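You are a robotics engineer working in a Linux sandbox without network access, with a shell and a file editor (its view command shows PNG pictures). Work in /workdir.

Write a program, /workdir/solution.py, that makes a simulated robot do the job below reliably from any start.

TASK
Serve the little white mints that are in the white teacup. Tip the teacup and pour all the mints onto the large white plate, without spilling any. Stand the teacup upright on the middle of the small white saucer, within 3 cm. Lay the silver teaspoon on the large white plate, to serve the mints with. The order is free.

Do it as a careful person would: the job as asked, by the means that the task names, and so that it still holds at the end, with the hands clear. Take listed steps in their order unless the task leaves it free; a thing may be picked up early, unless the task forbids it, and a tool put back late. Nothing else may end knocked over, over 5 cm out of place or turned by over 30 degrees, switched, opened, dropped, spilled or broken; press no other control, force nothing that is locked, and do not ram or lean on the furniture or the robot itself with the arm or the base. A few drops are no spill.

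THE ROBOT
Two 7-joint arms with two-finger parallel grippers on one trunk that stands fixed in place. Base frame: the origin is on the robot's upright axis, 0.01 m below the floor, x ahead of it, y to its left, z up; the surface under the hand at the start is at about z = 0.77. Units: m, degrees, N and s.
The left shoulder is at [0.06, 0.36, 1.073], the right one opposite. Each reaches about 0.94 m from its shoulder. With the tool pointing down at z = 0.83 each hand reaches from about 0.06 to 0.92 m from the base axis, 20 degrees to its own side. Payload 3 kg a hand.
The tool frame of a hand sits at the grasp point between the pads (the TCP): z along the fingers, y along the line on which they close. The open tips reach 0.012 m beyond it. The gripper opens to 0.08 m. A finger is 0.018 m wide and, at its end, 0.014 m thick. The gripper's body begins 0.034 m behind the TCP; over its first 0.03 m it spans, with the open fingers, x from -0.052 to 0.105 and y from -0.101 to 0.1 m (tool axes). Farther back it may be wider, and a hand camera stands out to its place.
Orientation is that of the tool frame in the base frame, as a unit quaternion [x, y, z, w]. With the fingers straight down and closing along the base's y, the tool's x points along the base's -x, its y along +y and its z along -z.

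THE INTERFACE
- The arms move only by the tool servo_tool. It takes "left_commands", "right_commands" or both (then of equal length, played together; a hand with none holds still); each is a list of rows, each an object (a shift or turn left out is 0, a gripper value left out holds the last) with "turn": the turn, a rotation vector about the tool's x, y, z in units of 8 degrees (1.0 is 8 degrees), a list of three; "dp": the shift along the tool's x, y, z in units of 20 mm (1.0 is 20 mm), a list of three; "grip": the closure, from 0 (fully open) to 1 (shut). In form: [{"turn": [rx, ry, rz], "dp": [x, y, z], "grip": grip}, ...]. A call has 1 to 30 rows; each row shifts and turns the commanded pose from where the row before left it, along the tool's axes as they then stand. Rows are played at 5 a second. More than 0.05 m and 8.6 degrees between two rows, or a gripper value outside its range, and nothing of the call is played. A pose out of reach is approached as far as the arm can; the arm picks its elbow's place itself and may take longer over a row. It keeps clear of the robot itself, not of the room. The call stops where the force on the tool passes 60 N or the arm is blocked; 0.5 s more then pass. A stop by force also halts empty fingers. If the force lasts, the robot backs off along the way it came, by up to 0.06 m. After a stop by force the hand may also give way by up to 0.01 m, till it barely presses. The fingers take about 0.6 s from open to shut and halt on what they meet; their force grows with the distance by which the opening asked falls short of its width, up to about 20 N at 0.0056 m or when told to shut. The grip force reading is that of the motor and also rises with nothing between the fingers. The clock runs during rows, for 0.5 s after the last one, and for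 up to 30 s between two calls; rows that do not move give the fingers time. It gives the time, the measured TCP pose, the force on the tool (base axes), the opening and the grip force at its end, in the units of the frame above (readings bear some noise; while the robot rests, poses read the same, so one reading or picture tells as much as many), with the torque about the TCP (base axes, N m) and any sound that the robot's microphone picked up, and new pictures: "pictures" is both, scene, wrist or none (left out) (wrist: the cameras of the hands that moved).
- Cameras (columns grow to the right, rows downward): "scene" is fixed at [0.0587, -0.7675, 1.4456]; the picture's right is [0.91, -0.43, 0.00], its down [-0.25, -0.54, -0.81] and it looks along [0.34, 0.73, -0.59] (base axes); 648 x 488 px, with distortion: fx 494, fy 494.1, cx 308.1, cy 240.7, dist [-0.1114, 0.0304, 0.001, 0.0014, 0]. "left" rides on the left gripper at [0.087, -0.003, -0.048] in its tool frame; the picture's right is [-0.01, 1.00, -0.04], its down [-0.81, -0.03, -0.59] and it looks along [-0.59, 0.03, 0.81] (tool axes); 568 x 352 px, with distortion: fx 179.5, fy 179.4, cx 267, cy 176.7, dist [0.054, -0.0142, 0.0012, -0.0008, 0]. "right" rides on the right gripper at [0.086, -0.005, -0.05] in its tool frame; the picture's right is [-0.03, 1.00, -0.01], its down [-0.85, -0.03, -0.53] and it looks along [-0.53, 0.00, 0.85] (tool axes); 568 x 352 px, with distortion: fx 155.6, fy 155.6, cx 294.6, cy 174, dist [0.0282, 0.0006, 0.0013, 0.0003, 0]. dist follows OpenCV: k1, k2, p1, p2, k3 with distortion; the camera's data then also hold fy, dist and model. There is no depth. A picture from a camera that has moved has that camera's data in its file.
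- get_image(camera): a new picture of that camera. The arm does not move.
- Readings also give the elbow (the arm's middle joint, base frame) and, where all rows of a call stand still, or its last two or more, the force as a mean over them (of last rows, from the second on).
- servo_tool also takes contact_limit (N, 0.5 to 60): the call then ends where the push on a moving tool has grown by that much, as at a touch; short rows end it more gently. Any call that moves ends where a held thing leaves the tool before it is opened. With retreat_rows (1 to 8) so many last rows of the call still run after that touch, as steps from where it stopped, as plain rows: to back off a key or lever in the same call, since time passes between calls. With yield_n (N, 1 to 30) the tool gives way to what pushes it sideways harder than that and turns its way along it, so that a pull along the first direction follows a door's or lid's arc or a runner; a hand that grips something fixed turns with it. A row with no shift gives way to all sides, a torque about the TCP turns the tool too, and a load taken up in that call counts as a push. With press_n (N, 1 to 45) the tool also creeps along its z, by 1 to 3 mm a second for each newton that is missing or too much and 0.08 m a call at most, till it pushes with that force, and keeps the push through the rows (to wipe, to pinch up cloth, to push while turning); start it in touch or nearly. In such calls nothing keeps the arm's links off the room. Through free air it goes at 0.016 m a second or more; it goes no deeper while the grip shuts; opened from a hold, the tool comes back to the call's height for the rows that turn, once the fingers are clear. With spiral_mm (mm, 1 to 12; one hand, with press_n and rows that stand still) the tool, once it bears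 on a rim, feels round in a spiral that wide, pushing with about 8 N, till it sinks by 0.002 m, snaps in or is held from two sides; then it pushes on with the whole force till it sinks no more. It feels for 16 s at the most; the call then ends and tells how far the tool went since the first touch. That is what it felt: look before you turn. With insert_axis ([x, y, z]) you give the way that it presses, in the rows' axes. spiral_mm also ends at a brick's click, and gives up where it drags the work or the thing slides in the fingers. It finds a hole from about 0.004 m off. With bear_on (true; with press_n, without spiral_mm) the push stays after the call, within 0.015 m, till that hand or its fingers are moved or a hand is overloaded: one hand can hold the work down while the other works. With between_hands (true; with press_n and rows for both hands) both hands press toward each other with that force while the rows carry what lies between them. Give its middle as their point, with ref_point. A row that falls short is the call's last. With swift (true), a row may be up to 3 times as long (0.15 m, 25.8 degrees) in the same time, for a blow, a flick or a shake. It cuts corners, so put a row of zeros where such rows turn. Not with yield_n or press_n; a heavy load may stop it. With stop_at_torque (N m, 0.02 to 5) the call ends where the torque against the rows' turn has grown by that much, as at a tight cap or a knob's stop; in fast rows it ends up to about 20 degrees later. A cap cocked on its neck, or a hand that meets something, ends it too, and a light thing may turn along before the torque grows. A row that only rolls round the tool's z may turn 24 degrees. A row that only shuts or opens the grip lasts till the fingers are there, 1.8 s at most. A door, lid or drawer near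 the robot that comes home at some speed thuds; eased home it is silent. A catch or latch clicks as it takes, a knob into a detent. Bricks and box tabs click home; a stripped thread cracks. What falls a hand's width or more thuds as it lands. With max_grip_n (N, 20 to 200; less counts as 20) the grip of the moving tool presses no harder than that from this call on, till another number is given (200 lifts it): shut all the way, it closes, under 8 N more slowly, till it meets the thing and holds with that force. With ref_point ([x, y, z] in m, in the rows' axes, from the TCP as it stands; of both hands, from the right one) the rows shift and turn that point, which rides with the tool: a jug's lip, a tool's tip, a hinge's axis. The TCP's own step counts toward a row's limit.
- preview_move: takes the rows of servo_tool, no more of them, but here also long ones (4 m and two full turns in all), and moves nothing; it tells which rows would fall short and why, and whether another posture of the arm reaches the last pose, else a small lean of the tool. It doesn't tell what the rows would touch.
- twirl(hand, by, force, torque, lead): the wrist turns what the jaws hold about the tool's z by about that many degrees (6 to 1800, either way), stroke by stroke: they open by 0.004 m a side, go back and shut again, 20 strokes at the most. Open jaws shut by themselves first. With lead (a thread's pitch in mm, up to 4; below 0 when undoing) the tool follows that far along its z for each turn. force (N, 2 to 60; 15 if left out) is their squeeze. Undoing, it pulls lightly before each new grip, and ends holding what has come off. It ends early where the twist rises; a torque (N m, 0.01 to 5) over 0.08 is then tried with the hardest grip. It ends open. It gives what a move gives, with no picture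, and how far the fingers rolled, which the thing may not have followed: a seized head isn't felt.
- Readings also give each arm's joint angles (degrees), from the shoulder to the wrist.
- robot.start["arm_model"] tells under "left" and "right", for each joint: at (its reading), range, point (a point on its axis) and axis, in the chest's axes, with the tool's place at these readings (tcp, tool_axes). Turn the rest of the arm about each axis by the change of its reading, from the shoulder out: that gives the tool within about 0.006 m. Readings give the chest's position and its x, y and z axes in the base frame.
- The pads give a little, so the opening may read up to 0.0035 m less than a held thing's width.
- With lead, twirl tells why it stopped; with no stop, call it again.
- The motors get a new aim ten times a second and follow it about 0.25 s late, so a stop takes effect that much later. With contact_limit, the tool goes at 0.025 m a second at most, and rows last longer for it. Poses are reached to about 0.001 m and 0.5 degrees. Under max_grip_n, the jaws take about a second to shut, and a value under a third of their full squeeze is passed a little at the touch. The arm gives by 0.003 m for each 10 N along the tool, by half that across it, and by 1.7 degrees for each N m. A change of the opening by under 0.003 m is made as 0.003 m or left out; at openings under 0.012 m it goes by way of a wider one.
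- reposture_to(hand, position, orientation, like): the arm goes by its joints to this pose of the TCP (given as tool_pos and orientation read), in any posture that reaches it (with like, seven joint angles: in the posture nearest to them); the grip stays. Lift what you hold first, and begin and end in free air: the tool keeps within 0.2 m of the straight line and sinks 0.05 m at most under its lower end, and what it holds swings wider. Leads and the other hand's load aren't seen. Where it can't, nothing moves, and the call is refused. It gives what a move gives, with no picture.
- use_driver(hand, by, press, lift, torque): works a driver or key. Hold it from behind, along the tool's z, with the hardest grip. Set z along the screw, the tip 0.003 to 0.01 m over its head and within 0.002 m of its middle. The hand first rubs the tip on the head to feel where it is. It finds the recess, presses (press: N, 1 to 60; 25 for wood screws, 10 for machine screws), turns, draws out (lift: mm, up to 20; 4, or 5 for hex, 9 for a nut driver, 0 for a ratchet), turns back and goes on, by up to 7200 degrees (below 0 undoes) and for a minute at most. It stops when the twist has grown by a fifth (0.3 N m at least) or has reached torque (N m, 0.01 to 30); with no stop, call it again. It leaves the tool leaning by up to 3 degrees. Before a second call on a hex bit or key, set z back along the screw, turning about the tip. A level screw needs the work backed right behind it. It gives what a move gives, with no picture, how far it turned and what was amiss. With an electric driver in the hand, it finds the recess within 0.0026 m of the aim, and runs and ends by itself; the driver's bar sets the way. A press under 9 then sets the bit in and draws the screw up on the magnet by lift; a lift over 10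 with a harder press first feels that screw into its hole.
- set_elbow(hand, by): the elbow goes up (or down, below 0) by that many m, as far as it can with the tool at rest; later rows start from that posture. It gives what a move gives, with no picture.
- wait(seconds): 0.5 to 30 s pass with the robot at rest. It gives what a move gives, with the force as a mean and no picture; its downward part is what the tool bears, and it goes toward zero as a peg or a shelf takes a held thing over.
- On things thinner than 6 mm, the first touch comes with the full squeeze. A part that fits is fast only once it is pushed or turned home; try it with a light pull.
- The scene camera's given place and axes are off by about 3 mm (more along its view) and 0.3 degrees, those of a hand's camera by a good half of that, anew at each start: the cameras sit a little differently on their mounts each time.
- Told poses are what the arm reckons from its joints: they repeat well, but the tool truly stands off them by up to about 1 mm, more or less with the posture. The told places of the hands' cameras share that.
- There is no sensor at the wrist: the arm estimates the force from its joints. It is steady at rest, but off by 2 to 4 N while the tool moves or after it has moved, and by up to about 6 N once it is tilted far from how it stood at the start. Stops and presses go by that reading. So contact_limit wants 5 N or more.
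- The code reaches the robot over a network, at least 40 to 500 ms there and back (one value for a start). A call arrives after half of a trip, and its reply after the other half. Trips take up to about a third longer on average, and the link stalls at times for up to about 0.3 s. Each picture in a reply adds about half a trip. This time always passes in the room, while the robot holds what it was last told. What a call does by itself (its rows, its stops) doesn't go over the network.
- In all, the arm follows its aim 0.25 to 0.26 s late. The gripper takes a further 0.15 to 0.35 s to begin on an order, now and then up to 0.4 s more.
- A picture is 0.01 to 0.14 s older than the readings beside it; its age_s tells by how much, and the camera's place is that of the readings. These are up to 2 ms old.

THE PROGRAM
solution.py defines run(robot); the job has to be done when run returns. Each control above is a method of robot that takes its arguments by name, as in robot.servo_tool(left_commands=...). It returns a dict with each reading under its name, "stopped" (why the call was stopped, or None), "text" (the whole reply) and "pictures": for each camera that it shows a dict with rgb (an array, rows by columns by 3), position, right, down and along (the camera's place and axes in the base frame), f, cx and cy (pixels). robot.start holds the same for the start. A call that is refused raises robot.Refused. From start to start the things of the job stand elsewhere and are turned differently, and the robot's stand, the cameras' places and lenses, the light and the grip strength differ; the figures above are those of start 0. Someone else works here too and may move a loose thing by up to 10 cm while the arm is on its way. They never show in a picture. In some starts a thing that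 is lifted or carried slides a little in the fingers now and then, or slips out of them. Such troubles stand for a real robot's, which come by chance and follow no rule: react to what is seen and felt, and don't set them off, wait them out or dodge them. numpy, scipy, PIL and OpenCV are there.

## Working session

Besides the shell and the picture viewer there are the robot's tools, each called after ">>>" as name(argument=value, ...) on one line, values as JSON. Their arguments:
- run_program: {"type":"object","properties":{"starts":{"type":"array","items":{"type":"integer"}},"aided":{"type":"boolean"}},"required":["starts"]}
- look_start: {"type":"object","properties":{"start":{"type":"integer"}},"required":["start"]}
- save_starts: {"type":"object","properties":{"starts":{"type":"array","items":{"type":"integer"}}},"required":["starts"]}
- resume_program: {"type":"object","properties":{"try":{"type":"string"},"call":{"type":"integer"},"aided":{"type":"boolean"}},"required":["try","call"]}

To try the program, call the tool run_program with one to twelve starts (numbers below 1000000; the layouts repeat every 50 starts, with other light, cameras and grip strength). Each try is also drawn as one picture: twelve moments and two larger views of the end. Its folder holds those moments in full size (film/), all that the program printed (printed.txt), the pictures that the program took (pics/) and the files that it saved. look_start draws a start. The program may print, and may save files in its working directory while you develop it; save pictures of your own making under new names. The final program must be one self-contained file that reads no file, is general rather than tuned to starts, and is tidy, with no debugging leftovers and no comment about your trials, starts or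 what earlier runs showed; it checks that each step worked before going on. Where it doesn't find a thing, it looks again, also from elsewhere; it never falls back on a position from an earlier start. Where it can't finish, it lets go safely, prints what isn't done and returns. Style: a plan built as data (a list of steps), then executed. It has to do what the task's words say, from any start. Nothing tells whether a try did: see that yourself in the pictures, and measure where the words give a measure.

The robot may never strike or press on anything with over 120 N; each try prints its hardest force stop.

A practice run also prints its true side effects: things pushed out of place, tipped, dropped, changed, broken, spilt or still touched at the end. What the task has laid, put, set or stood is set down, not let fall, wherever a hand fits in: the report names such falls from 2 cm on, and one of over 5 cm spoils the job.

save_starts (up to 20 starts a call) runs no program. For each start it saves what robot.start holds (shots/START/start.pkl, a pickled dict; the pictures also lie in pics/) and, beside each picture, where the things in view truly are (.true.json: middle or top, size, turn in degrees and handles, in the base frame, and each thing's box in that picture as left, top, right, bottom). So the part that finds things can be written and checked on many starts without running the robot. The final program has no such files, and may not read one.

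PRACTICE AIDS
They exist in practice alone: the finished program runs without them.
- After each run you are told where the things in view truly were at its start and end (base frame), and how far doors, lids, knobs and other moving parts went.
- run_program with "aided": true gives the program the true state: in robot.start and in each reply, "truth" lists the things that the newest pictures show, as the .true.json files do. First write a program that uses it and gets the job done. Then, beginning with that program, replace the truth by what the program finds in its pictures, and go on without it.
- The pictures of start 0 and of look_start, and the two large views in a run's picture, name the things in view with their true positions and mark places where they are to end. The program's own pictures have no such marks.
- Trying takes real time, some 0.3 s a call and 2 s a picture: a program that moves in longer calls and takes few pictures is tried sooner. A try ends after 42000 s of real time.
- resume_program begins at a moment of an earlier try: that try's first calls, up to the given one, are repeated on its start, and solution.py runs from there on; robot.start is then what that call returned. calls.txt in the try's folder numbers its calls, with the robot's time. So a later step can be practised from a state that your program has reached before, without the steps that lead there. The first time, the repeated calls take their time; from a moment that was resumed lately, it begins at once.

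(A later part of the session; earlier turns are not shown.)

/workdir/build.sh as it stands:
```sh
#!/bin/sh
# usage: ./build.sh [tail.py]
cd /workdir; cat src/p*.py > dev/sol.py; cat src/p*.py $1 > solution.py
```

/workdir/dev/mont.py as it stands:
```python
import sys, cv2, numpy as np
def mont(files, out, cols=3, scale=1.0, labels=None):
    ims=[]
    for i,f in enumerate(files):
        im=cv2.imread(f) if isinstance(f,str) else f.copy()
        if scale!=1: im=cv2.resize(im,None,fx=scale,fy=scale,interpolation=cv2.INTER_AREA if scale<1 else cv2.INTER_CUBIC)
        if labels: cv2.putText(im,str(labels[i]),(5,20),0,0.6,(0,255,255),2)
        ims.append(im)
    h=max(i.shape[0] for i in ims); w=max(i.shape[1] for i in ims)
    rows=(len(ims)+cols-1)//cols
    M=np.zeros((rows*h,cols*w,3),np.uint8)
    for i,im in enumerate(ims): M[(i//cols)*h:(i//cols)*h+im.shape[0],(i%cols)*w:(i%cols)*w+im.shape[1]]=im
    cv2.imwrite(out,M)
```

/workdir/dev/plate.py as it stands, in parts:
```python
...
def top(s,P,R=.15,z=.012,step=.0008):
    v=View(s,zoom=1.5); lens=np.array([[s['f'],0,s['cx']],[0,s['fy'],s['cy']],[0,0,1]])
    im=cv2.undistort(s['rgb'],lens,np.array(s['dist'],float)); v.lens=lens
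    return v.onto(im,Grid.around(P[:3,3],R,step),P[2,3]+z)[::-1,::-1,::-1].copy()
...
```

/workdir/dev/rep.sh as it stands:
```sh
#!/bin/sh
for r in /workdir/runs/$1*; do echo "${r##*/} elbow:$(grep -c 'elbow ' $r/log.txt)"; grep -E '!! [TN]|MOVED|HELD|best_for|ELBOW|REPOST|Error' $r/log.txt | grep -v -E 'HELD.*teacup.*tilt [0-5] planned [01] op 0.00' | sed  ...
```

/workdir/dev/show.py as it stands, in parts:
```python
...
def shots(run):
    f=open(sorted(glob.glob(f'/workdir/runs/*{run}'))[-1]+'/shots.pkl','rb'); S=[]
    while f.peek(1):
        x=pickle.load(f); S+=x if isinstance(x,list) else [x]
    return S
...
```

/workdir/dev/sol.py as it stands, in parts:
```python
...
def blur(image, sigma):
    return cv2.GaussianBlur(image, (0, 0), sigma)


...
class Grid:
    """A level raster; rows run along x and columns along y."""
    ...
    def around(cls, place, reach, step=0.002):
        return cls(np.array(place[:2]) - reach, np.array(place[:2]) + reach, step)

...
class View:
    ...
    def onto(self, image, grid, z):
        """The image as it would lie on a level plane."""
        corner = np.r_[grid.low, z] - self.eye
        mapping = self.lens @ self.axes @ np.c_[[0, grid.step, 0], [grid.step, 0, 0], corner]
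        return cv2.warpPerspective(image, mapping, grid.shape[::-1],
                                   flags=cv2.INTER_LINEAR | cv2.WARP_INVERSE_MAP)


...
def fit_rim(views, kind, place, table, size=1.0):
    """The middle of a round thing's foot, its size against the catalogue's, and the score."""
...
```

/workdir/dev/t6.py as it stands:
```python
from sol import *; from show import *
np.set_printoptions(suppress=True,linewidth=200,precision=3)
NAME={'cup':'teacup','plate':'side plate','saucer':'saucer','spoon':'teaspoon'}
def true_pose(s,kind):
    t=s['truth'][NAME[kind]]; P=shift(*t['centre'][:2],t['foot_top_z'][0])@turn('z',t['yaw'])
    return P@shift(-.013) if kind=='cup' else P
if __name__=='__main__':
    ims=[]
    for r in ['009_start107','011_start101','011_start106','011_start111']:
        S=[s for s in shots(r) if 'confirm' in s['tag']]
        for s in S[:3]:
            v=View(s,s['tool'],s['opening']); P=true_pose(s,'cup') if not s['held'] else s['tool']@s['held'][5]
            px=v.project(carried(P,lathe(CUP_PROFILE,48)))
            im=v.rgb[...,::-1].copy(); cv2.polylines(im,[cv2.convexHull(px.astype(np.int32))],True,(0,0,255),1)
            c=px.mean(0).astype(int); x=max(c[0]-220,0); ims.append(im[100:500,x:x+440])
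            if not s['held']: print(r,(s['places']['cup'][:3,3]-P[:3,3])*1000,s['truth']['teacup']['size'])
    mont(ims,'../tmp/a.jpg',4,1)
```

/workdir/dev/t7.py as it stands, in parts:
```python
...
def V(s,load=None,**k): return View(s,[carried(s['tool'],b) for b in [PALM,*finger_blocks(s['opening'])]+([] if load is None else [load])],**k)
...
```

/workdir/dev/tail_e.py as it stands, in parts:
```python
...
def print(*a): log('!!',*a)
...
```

```bash
cd /workdir && dev/rep.sh 035; grep -n -E 'mint|choose' runs/035_start205/log.txt | cut -c1-220; cat dev/heap.py; cat dev/plate.py; cat dev/show.py
```

```text
035_start201 elbow:2
 # best_for right cup 0.26 1.0 w 0.005 o 0.032 x 0.002 ypr [180. 5. -40.]
 # best_for left spoon 0.89 0.9 w 0.006 o 0.05 x 0.018 ypr [-168. 0. -0.]
 MOVED 419.7 teaspoon [0.753 0.254 0.763] 95.0 -> [0.756 0.257 0.764] 108.0 11
 HELD 426.0 teaspoon [ 2. -1. 3.] tilt 5 planned 0 op 0.0049
 HELD 449.0 teaspoon [ 3. -0. -3.] tilt 13 planned 0 op 0.023
035_start205 elbow:4
 # best_for right cup 0.46 1.0 w 0.005 o 0.032 x 0.027 ypr [ 45. 5. -40.]
 # best_for left spoon 0.72 0.96 w 0.006 o 0.04 x 0.018 ypr [180. 0. -0.]
 MOVED 401.7 teaspoon [0.623 0.151 0.774] -163.0 -> [0.633 0.166 0.774] -163.0 13
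!! the spoon has moved
 MOVED 410.5 teaspoon [0.633 0.166 0.774] -163.0 -> [0.654 0.192 0.774] -162.0 13
 # best_for left spoon 0.57 0.79 w 0.006 o 0.06 x 0.017 ypr [156. 0. 10.]
 MOVED 578.5 teaspoon [0.654 0.192 0.774] -162.0 -> [0.652 0.183 0.774] 175.0 2
 HELD 583.9 teaspoon [2. 0. 1.] tilt 3 planned 0 op 0.005
035_start207 elbow:5
 # best_for right cup 0.31 1.0 w 0.005 o 0.032 x -0.015 ypr [-155. 5. -40.]
 HELD 240.2 teacup [-2. 3. -6.] tilt 89 planned 90 op 0.0044
 HELD 261.2 teacup [-2. 4. -3.] tilt 6 planned 5 op 0.0044
 # best_for left spoon 0.83 0.96 w 0.006 o 0.04 x 0.018 ypr [-0. 0. -0.]
 MOVED 464.7 teaspoon [0.641 0.172 0.762] -144.0 -> [0.63 0.164 0.762] -145.0 5
 HELD 471.3 teaspoon [13. -0. 2.] tilt 10 planned 0 op 0.0039
 HELD 489.5 teaspoon [ 7. -7. -6.] tilt 3 planned 0 op 0.0218
035_start211 elbow:4
 # best_for right cup 0.4 1.0 w 0.005 o 0.032 x -0.012 ypr [-160. 5. -40.]
 # best_for left spoon 0.0 0.38 w 0.006 o 0.03 x 0.0 ypr [-12. 6. 40.]
 MOVED 399.8 teaspoon [0.813 0.124 0.765] 100.0 -> [0.814 0.083 0.765] 100.0 0
!! the spoon is not where it was
 MOVED 409.6 teaspoon [0.814 0.083 0.765] 100.0 -> [0.814 0.047 0.765] 100.0 0
 # best_for left spoon 0.0 -0.01 w 0.006 o 0.03 x -0.022 ypr [-0. 6. 40.]
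!! no hand can get at the spoon
 # best_for left spoon 0.0 -0.0 w 0.006 o 0.03 x -0.022 ypr [-0. 6. 40.]
!! no hand can get at the spoon
 # best_for left spoon 0.0 0.0 w 0.006 o 0.03 x -0.022 ypr [-0. 6. 40.]
 MOVED 904.4 teaspoon [0.814 0.047 0.765] 100.0 -> [0.813 0.046 0.766] 106.0 7
 HELD 910.5 teaspoon [-4. -1. -1.] tilt 12 planned 0 op 0.0052
 # best_for right spoon 0.66 0.96 w 0.006 o 0.04 x 0.02 ypr [-0. 0. 20.]
 MOVED 1003.6 teaspoon [0.492 -0.095 0.765] 19.0 -> [0.507 -0.092 0.766] 20.0 0
 HELD 1009.6 teaspoon [10. -1. -1.] tilt 0 planned 0 op 0.0047
 HELD 1025.5 teaspoon [ 2. 1. -6.] tilt 8 planned 0 op 0.0226
035_start214 elbow:3
 # best_for right cup 0.27 1.0 w 0.005 o 0.032 x -0.041 ypr [ 90. -5. -40.]
 # best_for left spoon 0.03 0.26 w 0.006 o 0.08 x -0.002 ypr [48. 6. 20.]
 MOVED 464.1 teaspoon [0.734 0.293 0.764] -85.0 -> [0.744 0.288 0.765] -124.0 22
 MOVED 465.9 teaspoon [0.744 0.288 0.765] -124.0 -> [0.745 0.287 0.764] -124.0 1
 HELD 471.3 teaspoon [-1. 1. -1.] tilt 17 planned 0 op 0.0043
 # best_for right spoon 0.82 0.96 w 0.006 o 0.04 x 0.016 ypr [ -0. 0. -20.]
 MOVED 580.8 teaspoon [0.515 -0.064 0.764] -157.0 -> [0.512 -0.068 0.764] -158.0 18
 HELD 587.6 teaspoon [ 2. 1. -0.] tilt 18 planned 0 op 0.005
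 HELD 602.4 teaspoon [ 2. 3. -5.] tilt 1 planned 0 op 0.023
035_start217 elbow:4
 # best_for right cup 0.33 1.0 w 0.005 o 0.032 x 0.019 ypr [155. 5. -40.]
 MOVED 105.4 teacup [0.663 -0.101 0.798] -21.0 -> [0.66 -0.096 0.798] -29.0 2
 # best_for left spoon 0.29 0.58 w 0.006 o 0.04 x -0.028 ypr [-30. 6. -20.]
 MOVED 407.0 teaspoon [0.759 0.263 0.774] 88.0 -> [0.756 0.265 0.774] 70.0 4
 MOVED 408.8 teaspoon [0.756 0.265 0.774] 70.0 -> [0.749 0.269 0.774] 69.0 4
 MOVED 412.1 teaspoon [0.749 0.269 0.774] 69.0 -> [0.757 0.264 0.774] 68.0 4
 MOVED 414.2 teaspoon [0.757 0.264 0.774] 68.0 -> [0.753 0.267 0.774] 67.0 0
 HELD 419.1 teaspoon [-3. 21. -5.] tilt 0 planned 0 op 0.0181
!! the fingers got no good hold on the spoon
 # best_for left spoon 0.26 0.45 w 0.006 o 0.03 x -0.039 ypr [174. 0. 10.]
 MOVED 600.5 teaspoon [0.75 0.269 0.774] 66.0 -> [0.753 0.267 0.774] 60.0 5
 HELD 606.9 teaspoon [1. 0. 2.] tilt 5 planned 0 op 0.007
 HELD 634.2 teaspoon [-2. 2. 0.] tilt 9 planned 0 op 0.0252
9:== take_for cup choose_stand choose_pour
21:   # find_mints 12
43:   # choose ('choose_pour', 0.84, (90, 0, 0))
122:== set_down choose_stand
123:   # choose ('choose_stand', 0.99, '')
151:   # find_mints 0
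152:!! Done: pour all the mints onto the plate.
160:   # find_mints 0
174:   # find_mints 18
175:== take_for spoon choose_lay
221:   # find_mints 19
222:== take_for spoon choose_lay
254:== set_down choose_lay
255:   # choose ('choose_lay', 0.73, '')
274:   # find_mints 22
from t7 import *
import sys,glob
def heap(S):
    P=true_pose(S[-1],'plate'); vs=[V(s,zoom=2) for s in S]
    foot=fit_rim(vs,'plate',P[:3,3],P[2,3])[0]
    g=Grid.around(foot,.095,.0005); zs=np.arange(0,.04,.001); vol=[];tex=[]
    for z in zs:
        L=np.array([v.onto(v.grey,g,foot[2]+z) for v in vs]); L=np.array([blur(l,1)-blur(l,8) for l in L])
        m=L.mean(0); e=blur(m*m,6); vol.append(e/blur((L*L).mean(0),6)); tex.append(e)
    vol=np.array(vol); H=zs[vol.argmax(0)]; T=np.max(tex,0)*(gap(g.places,foot)<.08)
    ok=(T>.12*T.max())&(vol.max(0)>.75)
    return H,ok
for d in [d for a in sys.argv[1:] for d in sorted(glob.glob('../runs/'+a+'*'))]:
    try: A=shots(d[8:])
    except Exception: continue
    S=[s for s in A if s['tag'].startswith(('take_spoon/locate','pour_only/locate'))][:4]
    if not S: continue
    H,ok=heap(S); h=H[ok]*1000
    print(d[8:],'area %.0f'%(ok.sum()*.0025),'pct',np.percentile(h,[10,50,90,98]).round(),'cm2 above',[round(float((h>t).sum()*.0025),1) for t in(16,18,20,22,24,26)])
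from t6 import *
import sys
def top(s,P,R=.15,z=.012,step=.0008):
    v=View(s,zoom=1.5); lens=np.array([[s['f'],0,s['cx']],[0,s['fy'],s['cy']],[0,0,1]])
    im=cv2.undistort(s['rgb'],lens,np.array(s['dist'],float)); v.lens=lens
    return v.onto(im,Grid.around(P[:3,3],R,step),P[2,3]+z)[::-1,::-1,::-1].copy()
if __name__=='__main__':
    ims=[];L=[]
    for r in sys.argv[2:]:
        A=shots(r)
        for key in('take_spoon/locate','spoon_is_on_plate')[2-int(sys.argv[1]):]:
            S=[s for s in A if s['tag'].startswith(key)]
            if S: ims.append(top(S[-1],true_pose(S[-1],'plate'))); L.append(r[-3:]+key[:6])
    mont(ims,'../tmp/a.jpg',4,1,L)
import pickle,sys,glob
from mont import *
def shots(run):
    f=open(sorted(glob.glob(f'/workdir/runs/*{run}'))[-1]+'/shots.pkl','rb'); S=[]
    while f.peek(1):
        x=pickle.load(f); S+=x if isinstance(x,list) else [x]
    return S
if __name__=='__main__':
    S=[s for r in sys.argv[1].split(',') for s in shots(r) if any(k in s['tag'] for k in sys.argv[2].split(','))]
    if len(sys.argv)>4: S=eval('S['+sys.argv[4]+']')
    mont([s['rgb'][...,::-1] for s in S],'/workdir/tmp/a.jpg',3 if len(S)<10 else 4,float(sys.argv[3]) if len(sys.argv)>3 else 1,[s['tag'][-30:] for s in S])
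```

```bash
cd /workdir/dev && python3 heap.py 035; python3 plate.py 2 035_start205; sed -n 40,125p ../runs/035_start205/log.txt | cut -c1-150
```

```text
035_start201 area 15 pct [ 8. 13. 16. 18.] cm2 above [0.9, 0.7, 0.0, 0.0, 0.0, 0.0]
035_start205 area 2 pct [ 2.  6. 10. 11.] cm2 above [0.0, 0.0, 0.0, 0.0, 0.0, 0.0]
035_start207 area 24 pct [ 8. 12. 16. 18.] cm2 above [1.5, 0.7, 0.0, 0.0, 0.0, 0.0]
035_start211 area 32 pct [ 9. 11. 16. 18.] cm2 above [2.4, 0.8, 0.0, 0.0, 0.0, 0.0]
035_start214 area 19 pct [11. 14. 19. 19.] cm2 above [5.9, 4.8, 0.0, 0.0, 0.0, 0.0]
035_start217 area 7 pct [10. 14. 18. 19.] cm2 above [1.5, 0.8, 0.0, 0.0, 0.0, 0.0]
   HELD 141.2 teacup [-0. -1.  2.] tilt 3 planned 0 op 0.0052
   # fit_cup (array([ 0., -5., -4.]), 0.56)
   # fit_cup (array([ 1., -5., -4., -6.,  0.]), 0.68)
   # choose ('choose_pour', 0.84, (90, 0, 0))
  144.6 r 4 [ 0.424 -0.001  0.843] F [1.1, 0.1, -1.6] op 0.0052 q [  40   29   -6  115   36   69 -144]  
  146.0 r 4 [ 0.433 -0.036  0.86 ] F [-0.1, 0.8, -3.2] op 0.0052 q [  40   23   -9  121   39   67 -142]  
  147.4 r 4 [ 0.447 -0.088  0.867] F [0.2, 1.6, -3.5] op 0.0052 q [  36   18  -12  128   43   64 -141]  
  148.8 r 4 [ 0.465 -0.159  0.867] F [-0.9, 1.1, -4.9] op 0.0052 q [  30   15  -15  134   48   61 -140]  
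  150.2 r 4 [ 0.481 -0.229  0.867] F [0.2, 0.8, -2.4] op 0.0052 q [  25   13  -19  138   52   59 -140]  
  151.6 r 4 [ 0.5   -0.298  0.868] F [0.5, 2.0, -3.6] op 0.0052 q [  22   13  -26  138   56   58 -140]  
  152.4 r 1 [ 0.501 -0.298  0.859] F [0.3, 1.8, -2.7] op 0.0052 q [  22   14  -26  138   57   58 -140]  
  153.2 r 1 [ 0.501 -0.298  0.861] F [1.0, 1.9, -3.9] op 0.0052 q [  22   14  -26  138   56   58 -140]  
  154.0 r 1 [ 0.501 -0.299  0.859] F [0.0, 1.1, -4.2] op 0.0052 q [  24   13  -26  139   54   53 -137]  
  154.8 r 1 [ 0.501 -0.299  0.861] F [-0.4, -0.3, -4.5] op 0.0052 q [  26   12  -26  140   49   49 -131]  
  155.6 r 1 [ 0.5  -0.3   0.86] F [0.3, 0.1, -3.2] op 0.0052 q [  28   11  -26  141   45   45 -126]  
  156.4 r 1 [ 0.501 -0.299  0.861] F [0.3, -0.4, -2.3] op 0.0052 q [  30   10  -26  142   38   42 -119]  
  157.2 r 1 [ 0.501 -0.298  0.861] F [-1.0, -1.6, -2.7] op 0.0052 q [  33    9  -27  143   32   38 -112]  
  158.0 r 1 [ 0.5   -0.297  0.864] F [1.2, -0.4, -4.4] op 0.0052 q [  35    8  -28  144   24   37 -104]  
  158.8 r 1 [ 0.501 -0.296  0.861] F [0.1, -1.4, -2.0] op 0.0052 q [ 37   9 -29 143  17  36 -97]  
  159.6 r 1 [ 0.501 -0.295  0.86 ] F [0.9, -0.9, -2.1] op 0.0052 q [ 39  10 -30 143  10  36 -89]  
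   # offset_seen ('plate', array([3., 9., 2.]))
  160.8 r 1 [ 0.5   -0.292  0.857] F [1.3, -0.9, -3.3] op 0.0052 q [ 42  10 -31 143   2  35 -81]  
  161.6 r 1 [ 0.5   -0.291  0.854] F [1.1, -0.7, -3.4] op 0.0052 q [ 44  12 -32 142  -4  37 -74]  
  162.5 r 1 [ 0.5   -0.287  0.853] F [0.5, -3.1, -3.7] op 0.0052 q [ 47  13 -34 141 -10  39 -68]  
  163.3 r 1 [ 0.501 -0.285  0.853] F [1.3, -1.9, -3.9] op 0.0052 q [ 52  15 -37 140 -13  41 -63]  
  164.1 r 1 [ 0.501 -0.283  0.852] F [2.1, -2.1, -2.8] op 0.0052 q [ 54  16 -38 138 -17  44 -58]  
  164.9 r 1 [ 0.501 -0.28   0.852] F [0.0, -3.2, -2.0] op 0.0052 q [ 57  18 -38 136 -20  48 -54]  
   # offset_seen ('plate', array([0., 0., 0.]))
  166.0 r 1 [ 0.5   -0.276  0.851] F [0.9, -2.5, -2.4] op 0.0052 q [ 58  21 -38 134 -22  51 -50]  
  166.8 r 1 [ 0.501 -0.273  0.849] F [0.7, -3.3, -2.6] op 0.0052 q [ 60  23 -38 132 -24  55 -47]  
  167.6 r 1 [ 0.501 -0.269  0.849] F [-1.7, -3.0, -2.9] op 0.0052 q [ 62  26 -38 130 -26  58 -45]  
   # fit_cup (array([ 0., -5., -3.]), 0.56)
   # fit_cup (array([ 1., -5., -4., -6.,  1.]), 0.67)
  171.7 r 14 [ 0.519 -0.263  0.846] F [0.0, -3.7, -2.4] op 0.0052 q [ 64  35 -38 122 -26  67 -43]  
   elbow 173.0 0.017 0.013 [ 0.519 -0.263  0.846] [ 49  30 -22 121 -34  71 -37] 
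   # fit_cup (array([ 0., -5., -3.]), 0.6)
   # fit_cup (array([ 1., -5., -4., -5.,  0.]), 0.7)
  177.0 r 14 [ 0.539 -0.238  0.847] F [-2.3, -2.5, -1.9] op 0.0052 q [ 50  36 -21 112 -35  78 -36]  
   # fit_cup (array([ 0., -5., -3.]), 0.53)
   # fit_cup (array([ 1., -5., -4., -7.,  0.]), 0.61)
  181.0 r 14 [ 0.519 -0.261  0.845] F [-1.1, -2.6, -1.3] op 0.0052 q [ 51  36 -22 116 -37  80 -34]  
   # fit_cup (array([-0., -4., -3.]), 0.6)
   # fit_cup (array([ 1., -4., -3., -5.,  0.]), 0.72)
  185.0 r 14 [ 0.48  -0.235  0.829] F [-0.3, -4.1, -2.3] op 0.0052 q [ 55  39 -20 116 -36  85 -28]  
   # fit_cup (array([-0., -5., -3.]), 0.53)
   # fit_cup (array([ 1., -5., -4., -7., -0.]), 0.6)
  189.1 r 14 [ 0.463 -0.242  0.829] F [-0.2, -4.5, -2.7] op 0.0052 q [ 57  41 -20 117 -36  88 -26]  
   # fit_cup (array([-0., -5., -3.]), 0.54)
   # fit_cup (array([ 1., -5., -4., -5.,  0.]), 0.62)
  193.0 r 14 [ 0.481 -0.233  0.832] F [-2.5, -1.4, -1.6] op 0.0052 q [ 58  47 -21 110 -36  94 -28]  
   # fit_cup (array([ 0., -5., -3.]), 0.52)
   # fit_cup (array([ 1., -5., -4., -7.,  1.]), 0.62)
  197.1 r 14 [ 0.52  -0.236  0.844] F [-2.5, -1.8, -0.6] op 0.0052 q [ 57  52 -23 102 -39  99 -32]  
   # fit_cup (array([ 0., -5., -3.]), 0.56)
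   # fit_cup (array([ 1., -5., -4., -7.,  0.]), 0.67)
  201.2 r 14 [ 0.533 -0.233  0.845] F [-0.8, -3.9, -2.4] op 0.0052 q [ 56  54 -23  99 -40 101 -33]  
   # fit_cup (array([ 1., -5., -3.]), 0.56)
   # fit_cup (array([ 1., -5., -4., -4.,  1.]), 0.69)
  205.1 r 14 [ 0.511 -0.241  0.846] F [-2.4, -0.7, -0.2] op 0.0052 q [ 58  51 -23 104 -39 100 -31]  
   # fit_cup (array([ 1., -5., -3.]), 0.61)
   # fit_cup (array([ 1., -5., -4., -4.,  1.]), 0.67)
  208.3 r 10 [ 0.52  -0.249  0.845] F [-2.0, -0.7, -3.0] op 0.0052 q [ 57  52 -24 104 -40  99 -31]  
  209.3 r 2 [ 0.52  -0.249  0.858] F [-2.4, -3.5, -2.5] op 0.0052 q [ 57  50 -24 105 -40  99 -32]  
  211.7 r 9 [ 0.5   -0.266  0.859] F [-0.7, -1.3, -2.0] op 0.0052 q [ 48  23 -22 127 -35  67 -37]  
  212.7 r 2 [ 0.501 -0.269  0.861] F [1.8, -1.0, -1.7] op 0.0052 q [ 46  21 -21 130 -34  64 -40]  
  213.7 r 2 [ 0.5   -0.272  0.861] F [0.5, -2.4, -2.2] op 0.0052 q [ 44  18 -21 132 -32  59 -42]  
  214.5 r 1 [ 0.501 -0.276  0.863] F [0.5, -2.2, -1.9] op 0.0052 q [ 42  16 -21 134 -30  55 -46]  
  215.3 r 1 [ 0.5   -0.28   0.865] F [0.2, -2.1, -3.1] op 0.0052 q [ 40  14 -21 136 -28  52 -49]  
  216.5 r 2 [ 0.501 -0.283  0.864] F [0.7, -1.8, -2.2] op 0.0052 q [ 38  12 -21 138 -24  48 -53]  
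  217.3 r 1 [ 0.5   -0.285  0.864] F [0.5, -1.9, -1.2] op 0.0052 q [ 35  11 -21 139 -20  44 -58]  
  218.1 r 1 [ 0.5   -0.288  0.865] F [0.2, -1.0, -0.9] op 0.0052 q [ 33  10 -20 140 -15  42 -64]  
  219.2 r 2 [ 0.501 -0.291  0.865] F [1.5, -2.8, -2.2] op 0.0051 q [ 31   9 -20 142  -9  39 -70]  
  220.2 r 2 [ 0.501 -0.292  0.869] F [-0.4, -0.6, -3.3] op 0.0051 q [ 29   8 -19 143  -3  37 -78]  
  221.0 r 1 [ 0.5   -0.294  0.872] F [1.4, -2.0, -1.6] op 0.0051 q [ 26   7 -18 144   5  37 -85]  
  221.8 r 1 [ 0.501 -0.296  0.873] F [-0.3, -0.8, -1.7] op 0.0051 q [ 24   6 -17 144  13  37 -93]  
  222.6 r 1 [ 0.5   -0.297  0.875] F [0.8, -0.7, -3.0] op 0.0051 q [  22    6  -16  144   20   38 -101]  
  223.6 r 2 [ 0.501 -0.298  0.874] F [0.9, -1.4, -3.6] op 0.0051 q [  21    7  -16  143   28   39 -109]  
  224.7 r 2 [ 0.5   -0.299  0.873] F [0.0, -0.8, -3.4] op 0.0051 q [  19    7  -15  142   34   42 -116]  
  225.7 r 2 [ 0.501 -0.299  0.873] F [-0.7, 0.1, -1.5] op 0.0051 q [  17    8  -15  142   40   44 -122]  
  226.5 r 1 [ 0.501 -0.299  0.871] F [-0.6, 0.8, -3.3] op 0.0051 q [  15    9  -15  141   46   48 -128]  
  227.3 r 1 [ 0.501 -0.299  0.872] F [-1.7, 0.0, -4.4] op 0.0051 q [  13   10  -15  140   49   52 -133]  
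  228.3 r 2 [ 0.499 -0.298  0.872] F [-0.5, 1.8, -2.9] op 0.0051 q [  11   11  -15  139   53   56 -137]  
== set_down choose_stand
   # choose ('choose_stand', 0.99, '')
  229.9 r 4 [ 0.487 -0.242  0.868] F [0.6, 0.2, -5.2] op 0.0051 q [  14   12  -11  139   52   56 -138]  
  231.3 r 4 [ 0.471 -0.167  0.868] F [-0.9, 1.5, -2.4] op 0.0051 q [  23   13   -9  136   51   57 -138]  
```

View /workdir/tmp/a.jpg

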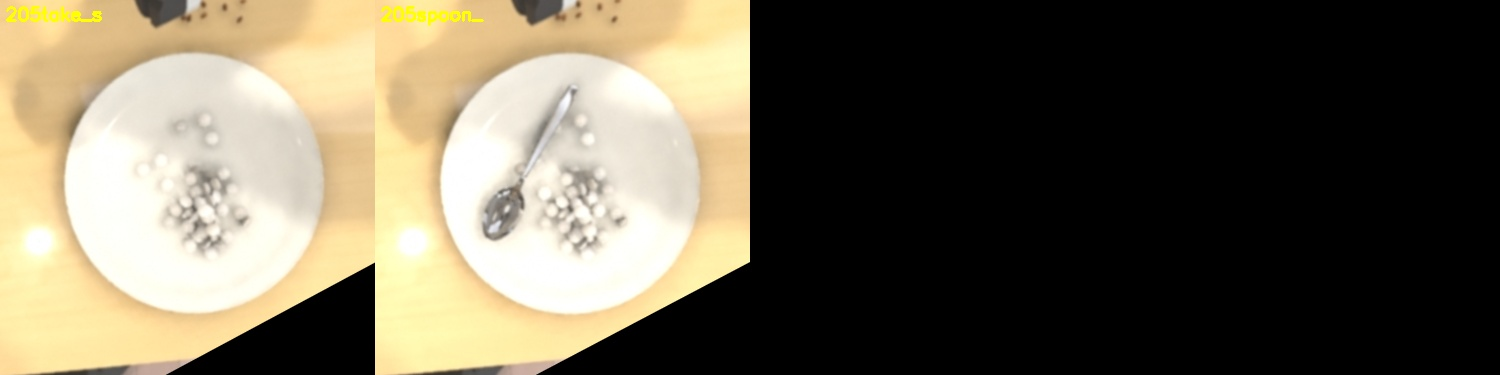

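```bash
cd /workdir/dev && ls ../runs/035_start205 ../runs/035_start205/film; python3 show.py 035_start205 take_spoon/locate,spoon_is_on 1 '0:8:2'; cat t7.py | head -40
```

```text
../runs/035_start205:
calls.txt
film
film.png
log.txt
pics
printed.txt
shots.pkl
solution.py

../runs/035_start205/film:
00_0s.png
01_23s.png
02_64s.png
03_99s.png
04_138s.png
05_172s.png
06_205s.png
07_262s.png
08_330s.png
09_415s.png
10_530s.png
11_656s.png
from t6 import *
import time,sol
def V(s,load=None,**k): return View(s,[carried(s['tool'],b) for b in [PALM,*finger_blocks(s['opening'])]+([] if load is None else [load])],**k)
def silhouette(view,points,count=60):
    pixels=view.project(points).astype(np.float32)
    order=cv2.convexHull(pixels,returnPoints=False)[:,0]; order=np.r_[order,order[0]]
    run=np.r_[0,np.cumsum(norm(np.diff(pixels[order],axis=0),axis=1))]
    at=(np.arange(count)+[[0],[.1]])*run[-1]/count
    return np.stack([np.interp(at,run,c) for c in points[order].T],-1)
RUNS=['009_start107','011_start100','011_start101','011_start103','011_start106','011_start109','011_start111','011_start114']
def search(score,spans):
    r=optimize.differential_evolution(lambda v:-score(*v),spans,seed=0,popsize=12,maxiter=25,polish=False,x0=np.zeros(len(spans)))
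    return r.x,-r.fun
if __name__=='__main__':
    items=[]
    for r in RUNS:
        for s in [s for s in shots(r) if 'take/confirm' in s['tag'] and 'cup' in s['tag']]:
            items.append((r,V(s,zoom=.6),true_pose(s,'cup')))
    zs=[0,.012,.022,.034,.046,.0612]; prof=np.array([.021,.029,.036,.040,.0418,.043])
    for it in range(3):
        B=lathe(zip(prof,zs),36); offs=[]
        for r,v,P in items:
            t=time.time(); o,sc=search(lambda *d:support([v],silhouette(v,carried(P,B)+d),False),[(-.008,.008)]*3); offs.append(o)
            if it==2: print(r,o*1000,round(sc,2),round(time.time()-t,2))
        def tot(*p):
            B=lathe(zip([*p[:5],.043],zs[:5]+[p[5]]),36)
            return np.mean([support([v],silhouette(v,carried(P,B)+o),False) for (r,v,P),o in zip(items,offs)])
        p,sc=refine(tot,[*prof[:5],zs[5]],[.001]*6); prof[:5]=p[:5]; zs[5]=p[5]; print(p*1000,sc)
```

View /workdir/tmp/a.jpg

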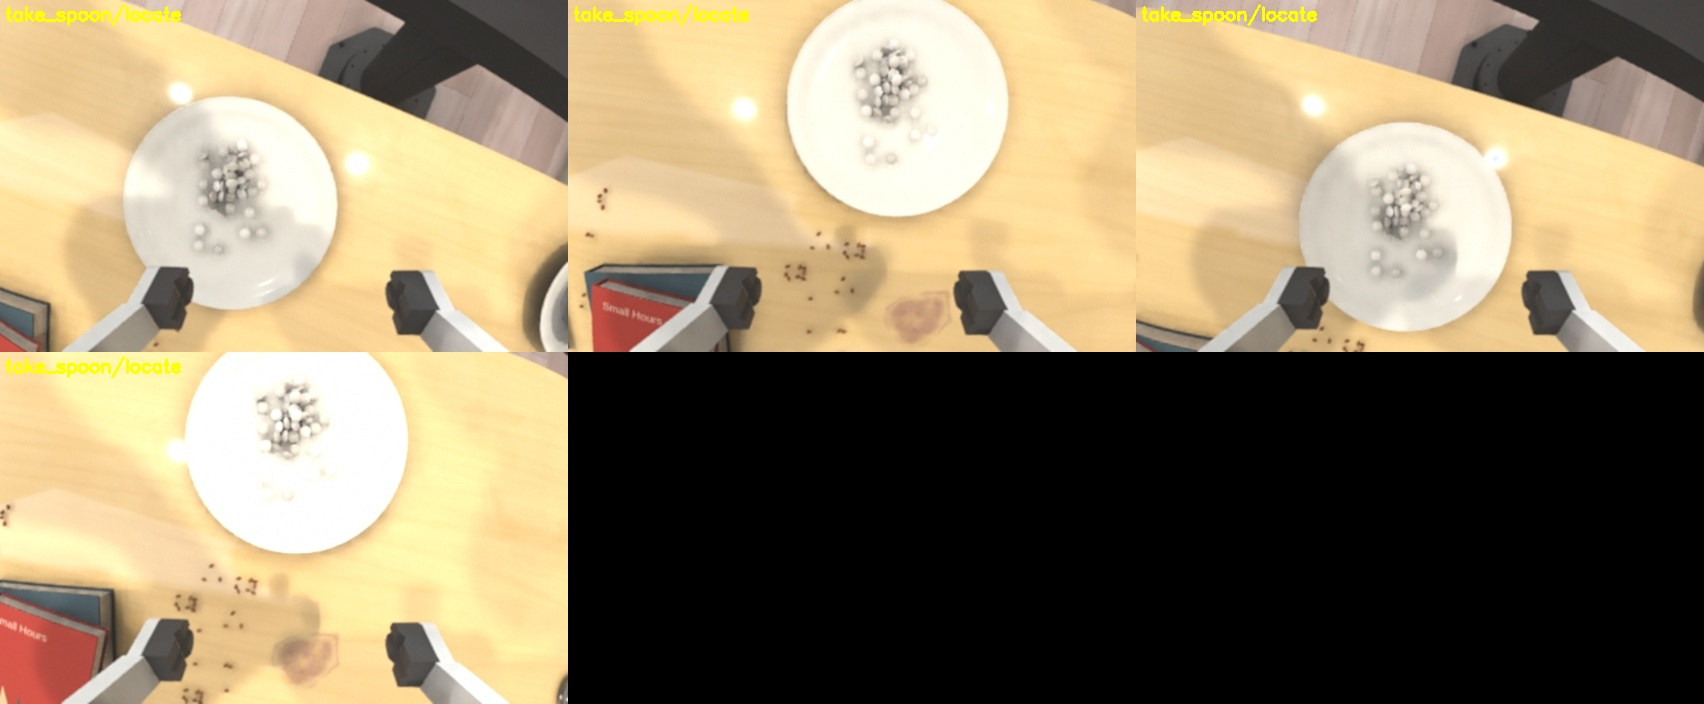

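View /workdir/runs/035_start205/film.png

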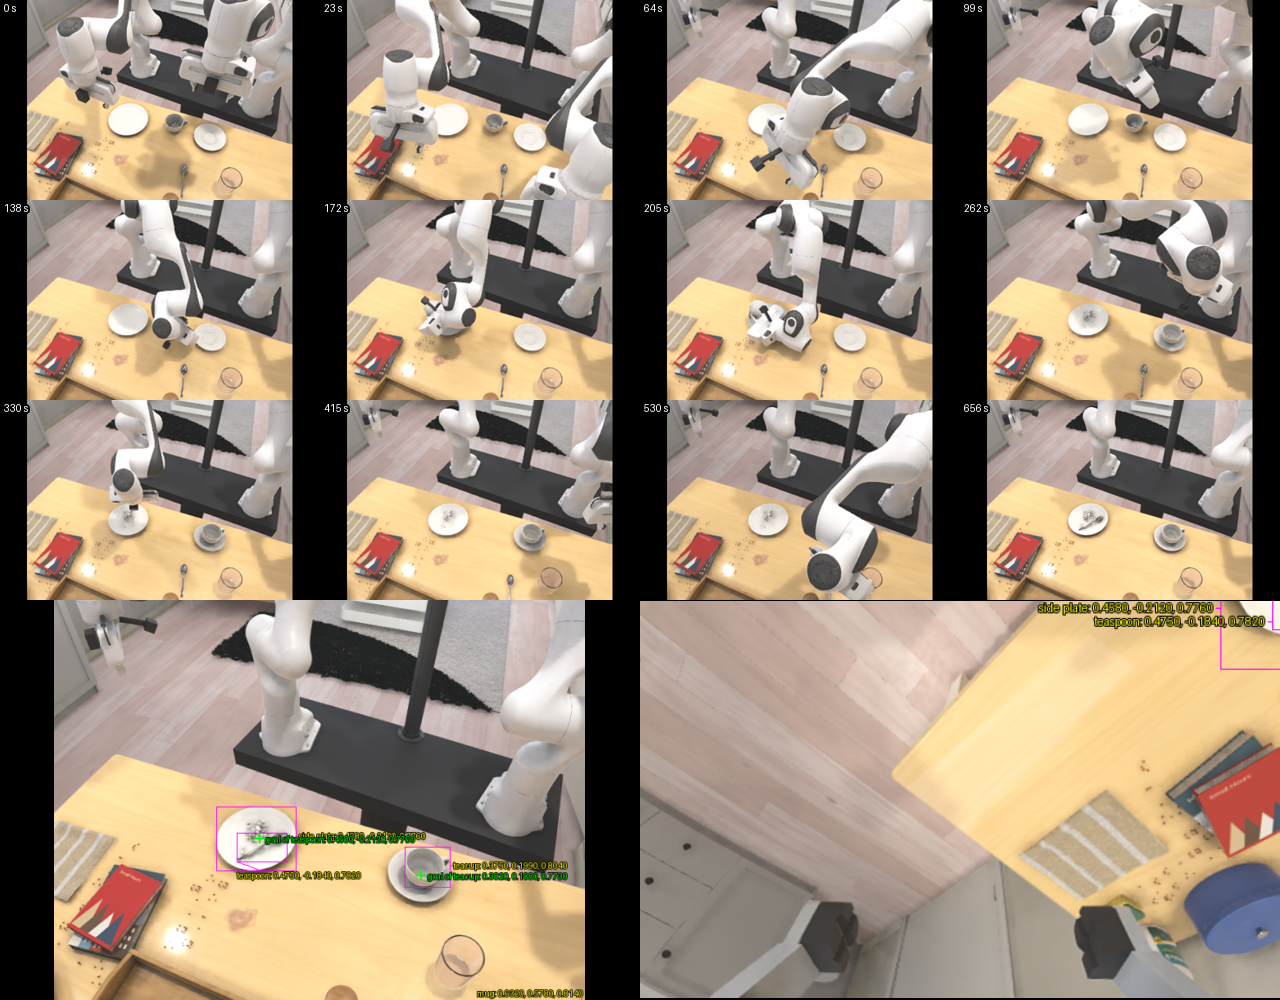

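```bash
cd /workdir/dev && cat > heap2.py <<'E'
from t7 import *
import sys,glob
def heap(S):
    P=true_pose(S[-1],'plate'); vs=[V(s,zoom=2) for s in S]
    foot=fit_rim(vs,'plate',P[:3,3],P[2,3])[0]
    g=Grid.around(foot,.07,.0004); zs=np.arange(0,.045,.001); vol=[];im=[]
    for z in zs:
        L=np.array([v.onto(v.grey,g,foot[2]+z) for v in vs]); im.append(L.mean(0)); L=np.array([blur(l,1)-blur(l,10) for l in L])
        L=L/np.sqrt([blur(l*l,8)+1e-5 for l in L])
        m=L.mean(0); vol.append(blur(m*m,7))
    vol=np.array(vol); H=zs[vol.argmax(0)]; ok=vol.max(0)>.55
    print(foot-P[:3,3],np.percentile(H[ok]*1000,[10,50,90,98]),[round(float((H[ok]>t/1000).sum()*.0016),1) for t in(16,18,20,22,24,26,28)])
    a=cv2.applyColorMap((H/.04*255).clip(0,255).astype(np.uint8),cv2.COLORMAP_JET)*ok[...,None].astype(np.uint8)
    return [a]+[cv2.cvtColor(cv2.normalize(im[k],None,0,255,cv2.NORM_MINMAX).astype(np.uint8),cv2.COLOR_GRAY2BGR) for k in (12,20,28)]
ims=[]
for r in sys.argv[1:]:
    A=shots(r); S=[s for s in A if s['tag'].startswith(('take_spoon/locate','pour_only/locate'))][:8]
    ims+=heap(S)
mont(ims,'../tmp/a.jpg',4,1,['H','12','20','28']*len(sys.argv[1:]))
E
python3 heap2.py 035_start205
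```

```text
[ 0.002 -0.003  0.002] [ 6. 10. 17. 22.] [3.3, 2.9, 1.6, 0.6, 0.1, 0.1, 0.0]
```

View /workdir/tmp/a.jpg

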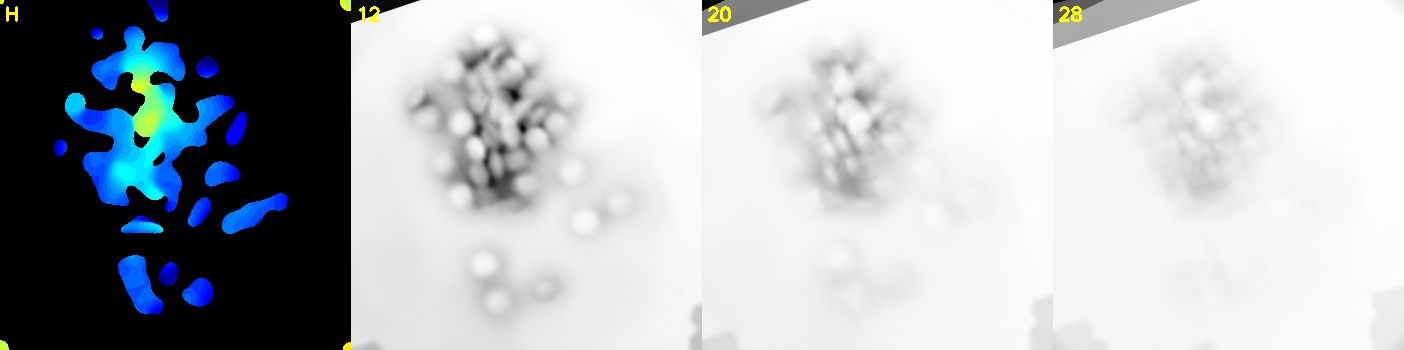

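```bash
cd /workdir/dev && python3 show.py 035_start205 pour/check 0.6 '0:8'; cat mkf.py tail_f.py
```

```text
import sys,os,pickle
from show import *
os.system('cd /workdir; ./build.sh dev/tail_e.py')
s=open('/workdir/solution.py').read()
for a,b in (('(0.024, 0.014)','(0.024, VAR["h"])'),('[11 * row, 30 * row]','[11*(row+PHASE), 30*(row+PHASE)]'),('-0.042 + 8','VAR["x"] + 8')):
    assert a in s,a; s=s.replace(a,b)
p=[p for p in shots(sys.argv[1]) if p['tag'].startswith('pour/')][0]
M=pickle.load(open('../shots/0/start.pkl','rb'))['arm_model']
s+='\nVAR=dict(h=.014,x=-.042);PHASE=0;VARIANTS=[{**VAR,**v} for v in %s]\nWAY=%s\nHAND=%r\nSEAT=%r\nPLACES=%r\nMODEL=%r\n'%(sys.argv[3],sys.argv[2],p['hand'],p['held'][1].tolist(),{k:v.tolist() for k,v in p['places'].items()},M)
open('/workdir/solution.py','w').write(s+open('/workdir/dev/tail_f0.py').read())cat: tail_f.py: No such file or directory
```

View /workdir/tmp/a.jpg

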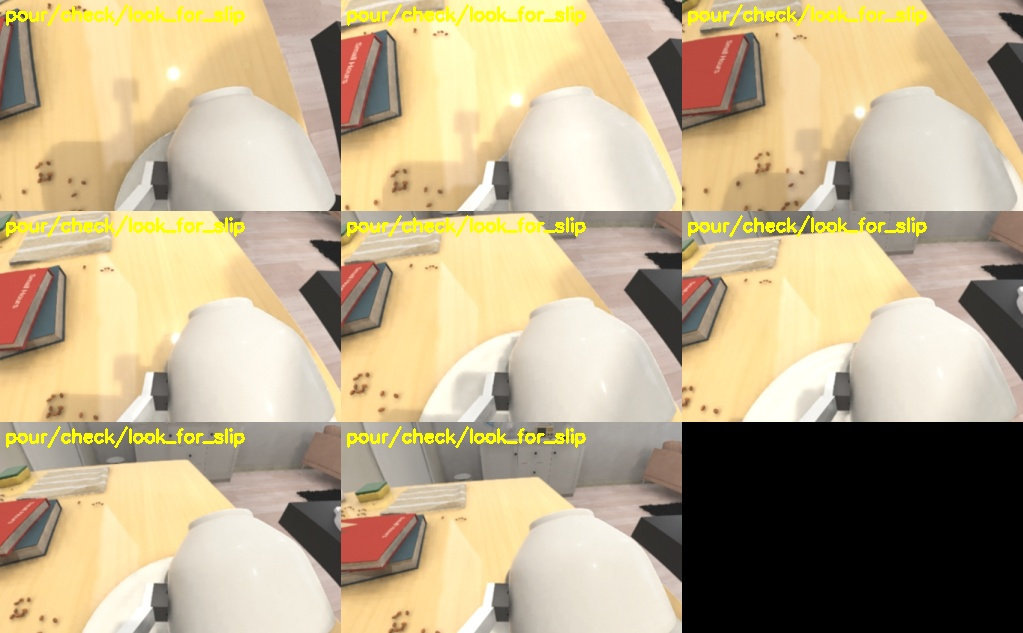

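```bash
cd /workdir/dev && cat tail_f0.py; grep -n -E ' (14[0-9]|15[0-4])\.[0-9]' ../runs/035_start205/calls.txt | head -20; head -3 ../runs/035_start205/calls.txt; nproc; free -g; python3 -c "import mujoco; print(mujoco.__version__)"; which gcc g++ cc clang; python3 -c "import numba"
```

```text
import os,types
def run(robot):
  try:
    spy=Spy(robot); st=dict(robot.start); st['pictures']={h:robot.get_image(camera=h)['pictures'][h] for h in HANDS}; st.setdefault('arm_model',MODEL); spy.start=st
    job=Job(spy); rig=job.rig; arm=rig.arms[HAND]; other=[h for h in HANDS if h!=HAND][0]
    job.room=Room(PLACES['plate'][2][3],{k:np.array(v) for k,v in PLACES.items()},(gap(TABLE.places,(1,0))<.02)*.05)
    g=types.SimpleNamespace(seat=np.array(SEAT),kind='cup')
    G['VAR']=VARIANTS[int.from_bytes(os.urandom(2))%len(VARIANTS)]; G['PHASE']=os.urandom(1)[0]; builtins.print(VAR,PHASE)
    P=job.room.places['plate']@turn('z',WAY[0])@tipping(arm,g,*WAY[1:])
    rig.move(HAND,*P[TILTS<=70])
    for part in in_parts(P[TILTS>70],14): time.sleep(1); rig.move(HAND,*part)
    rig.move(HAND,*shift(z=.012)@P[TILTS<=90][::-1]); rig.lift(HAND,.15,.03); rig.move(HAND,shift(.1,-.2*arm.inward,0)@PARKED[HAND])
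    def locate():
        c=job.room.places['plate'][:3,3]; a=rig.arms[other]
        for around in (135,-135,-45,45):
            p=a.looking_from(c+[0,0,.27]+.065*heading(a.bearing_to(c)+around)); rig.move(other,p,p); rig.view(other)
    def pour_only(): locate()
    pour_only()
  except Exception: log(traceback.format_exc()); builtins.print(traceback.format_exc()[-300:])
60:60 141.2 s servo_tool
61:61 141.2 s get_image
62:62 144.6 s servo_tool
63:63 146.0 s servo_tool
64:64 147.4 s servo_tool
65:65 148.8 s servo_tool
66:66 150.2 s servo_tool
67:67 151.6 s servo_tool
68:68 152.4 s servo_tool
69:69 153.2 s servo_tool
70:70 154.0 s servo_tool
71:71 154.8 s servo_tool
1 0.8 s servo_tool
2 3.4 s servo_tool
3 3.5 s get_image
2
               total        used        free      shared  buff/cache   available
Mem:               3           0           3           0           0           3
Swap:              0           0           0
3.10.0which: no gcc in (/usr/local/sbin:/usr/local/bin:/usr/sbin:/usr/bin:/sbin:/bin)
which: no g++ in (/usr/local/sbin:/usr/local/bin:/usr/sbin:/usr/bin:/sbin:/bin)
which: no cc in (/usr/local/sbin:/usr/local/bin:/usr/sbin:/usr/bin:/sbin:/bin)
which: no clang in (/usr/local/sbin:/usr/local/bin:/usr/sbin:/usr/bin:/sbin:/bin)
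Traceback (most recent call last):
  File "<string>", line 1, in <module>
    import numba
ModuleNotFoundError: No module named 'numba'
```

```bash
cd /workdir/dev && cat > plates.py <<'E'
from plate import *
import glob
ims=[];L=[]
for d in [d for a in sys.argv[1:] for d in sorted(glob.glob('../runs/'+a+'*'))]:
    try: A=shots(d[8:])
    except Exception: continue
    S=[s for s in A if s['tag'].startswith(('take_spoon/locate','pour_only/locate'))][:4]
    if not S: continue
    c=[top(s,true_pose(S[-1],'plate'),R=.1,step=.0009) for s in S]
    im=max(c,key=lambda i:(i[50:170,50:170]<250).mean()+1e-4*i.mean()); g=im.mean(2); lo,hi=np.percentile(g[50:170,50:170],[1,99.5])
    ims.append(cv2.cvtColor(((g-lo)/(hi-lo)*230+15).clip(0,255).astype(np.uint8),cv2.COLOR_GRAY2BGR)); L.append(d[-3:])
mont(ims,'../tmp/a.jpg',6,1,L)
E
python3 plates.py 029 030 033 034 035
```

```text
(no output)
```

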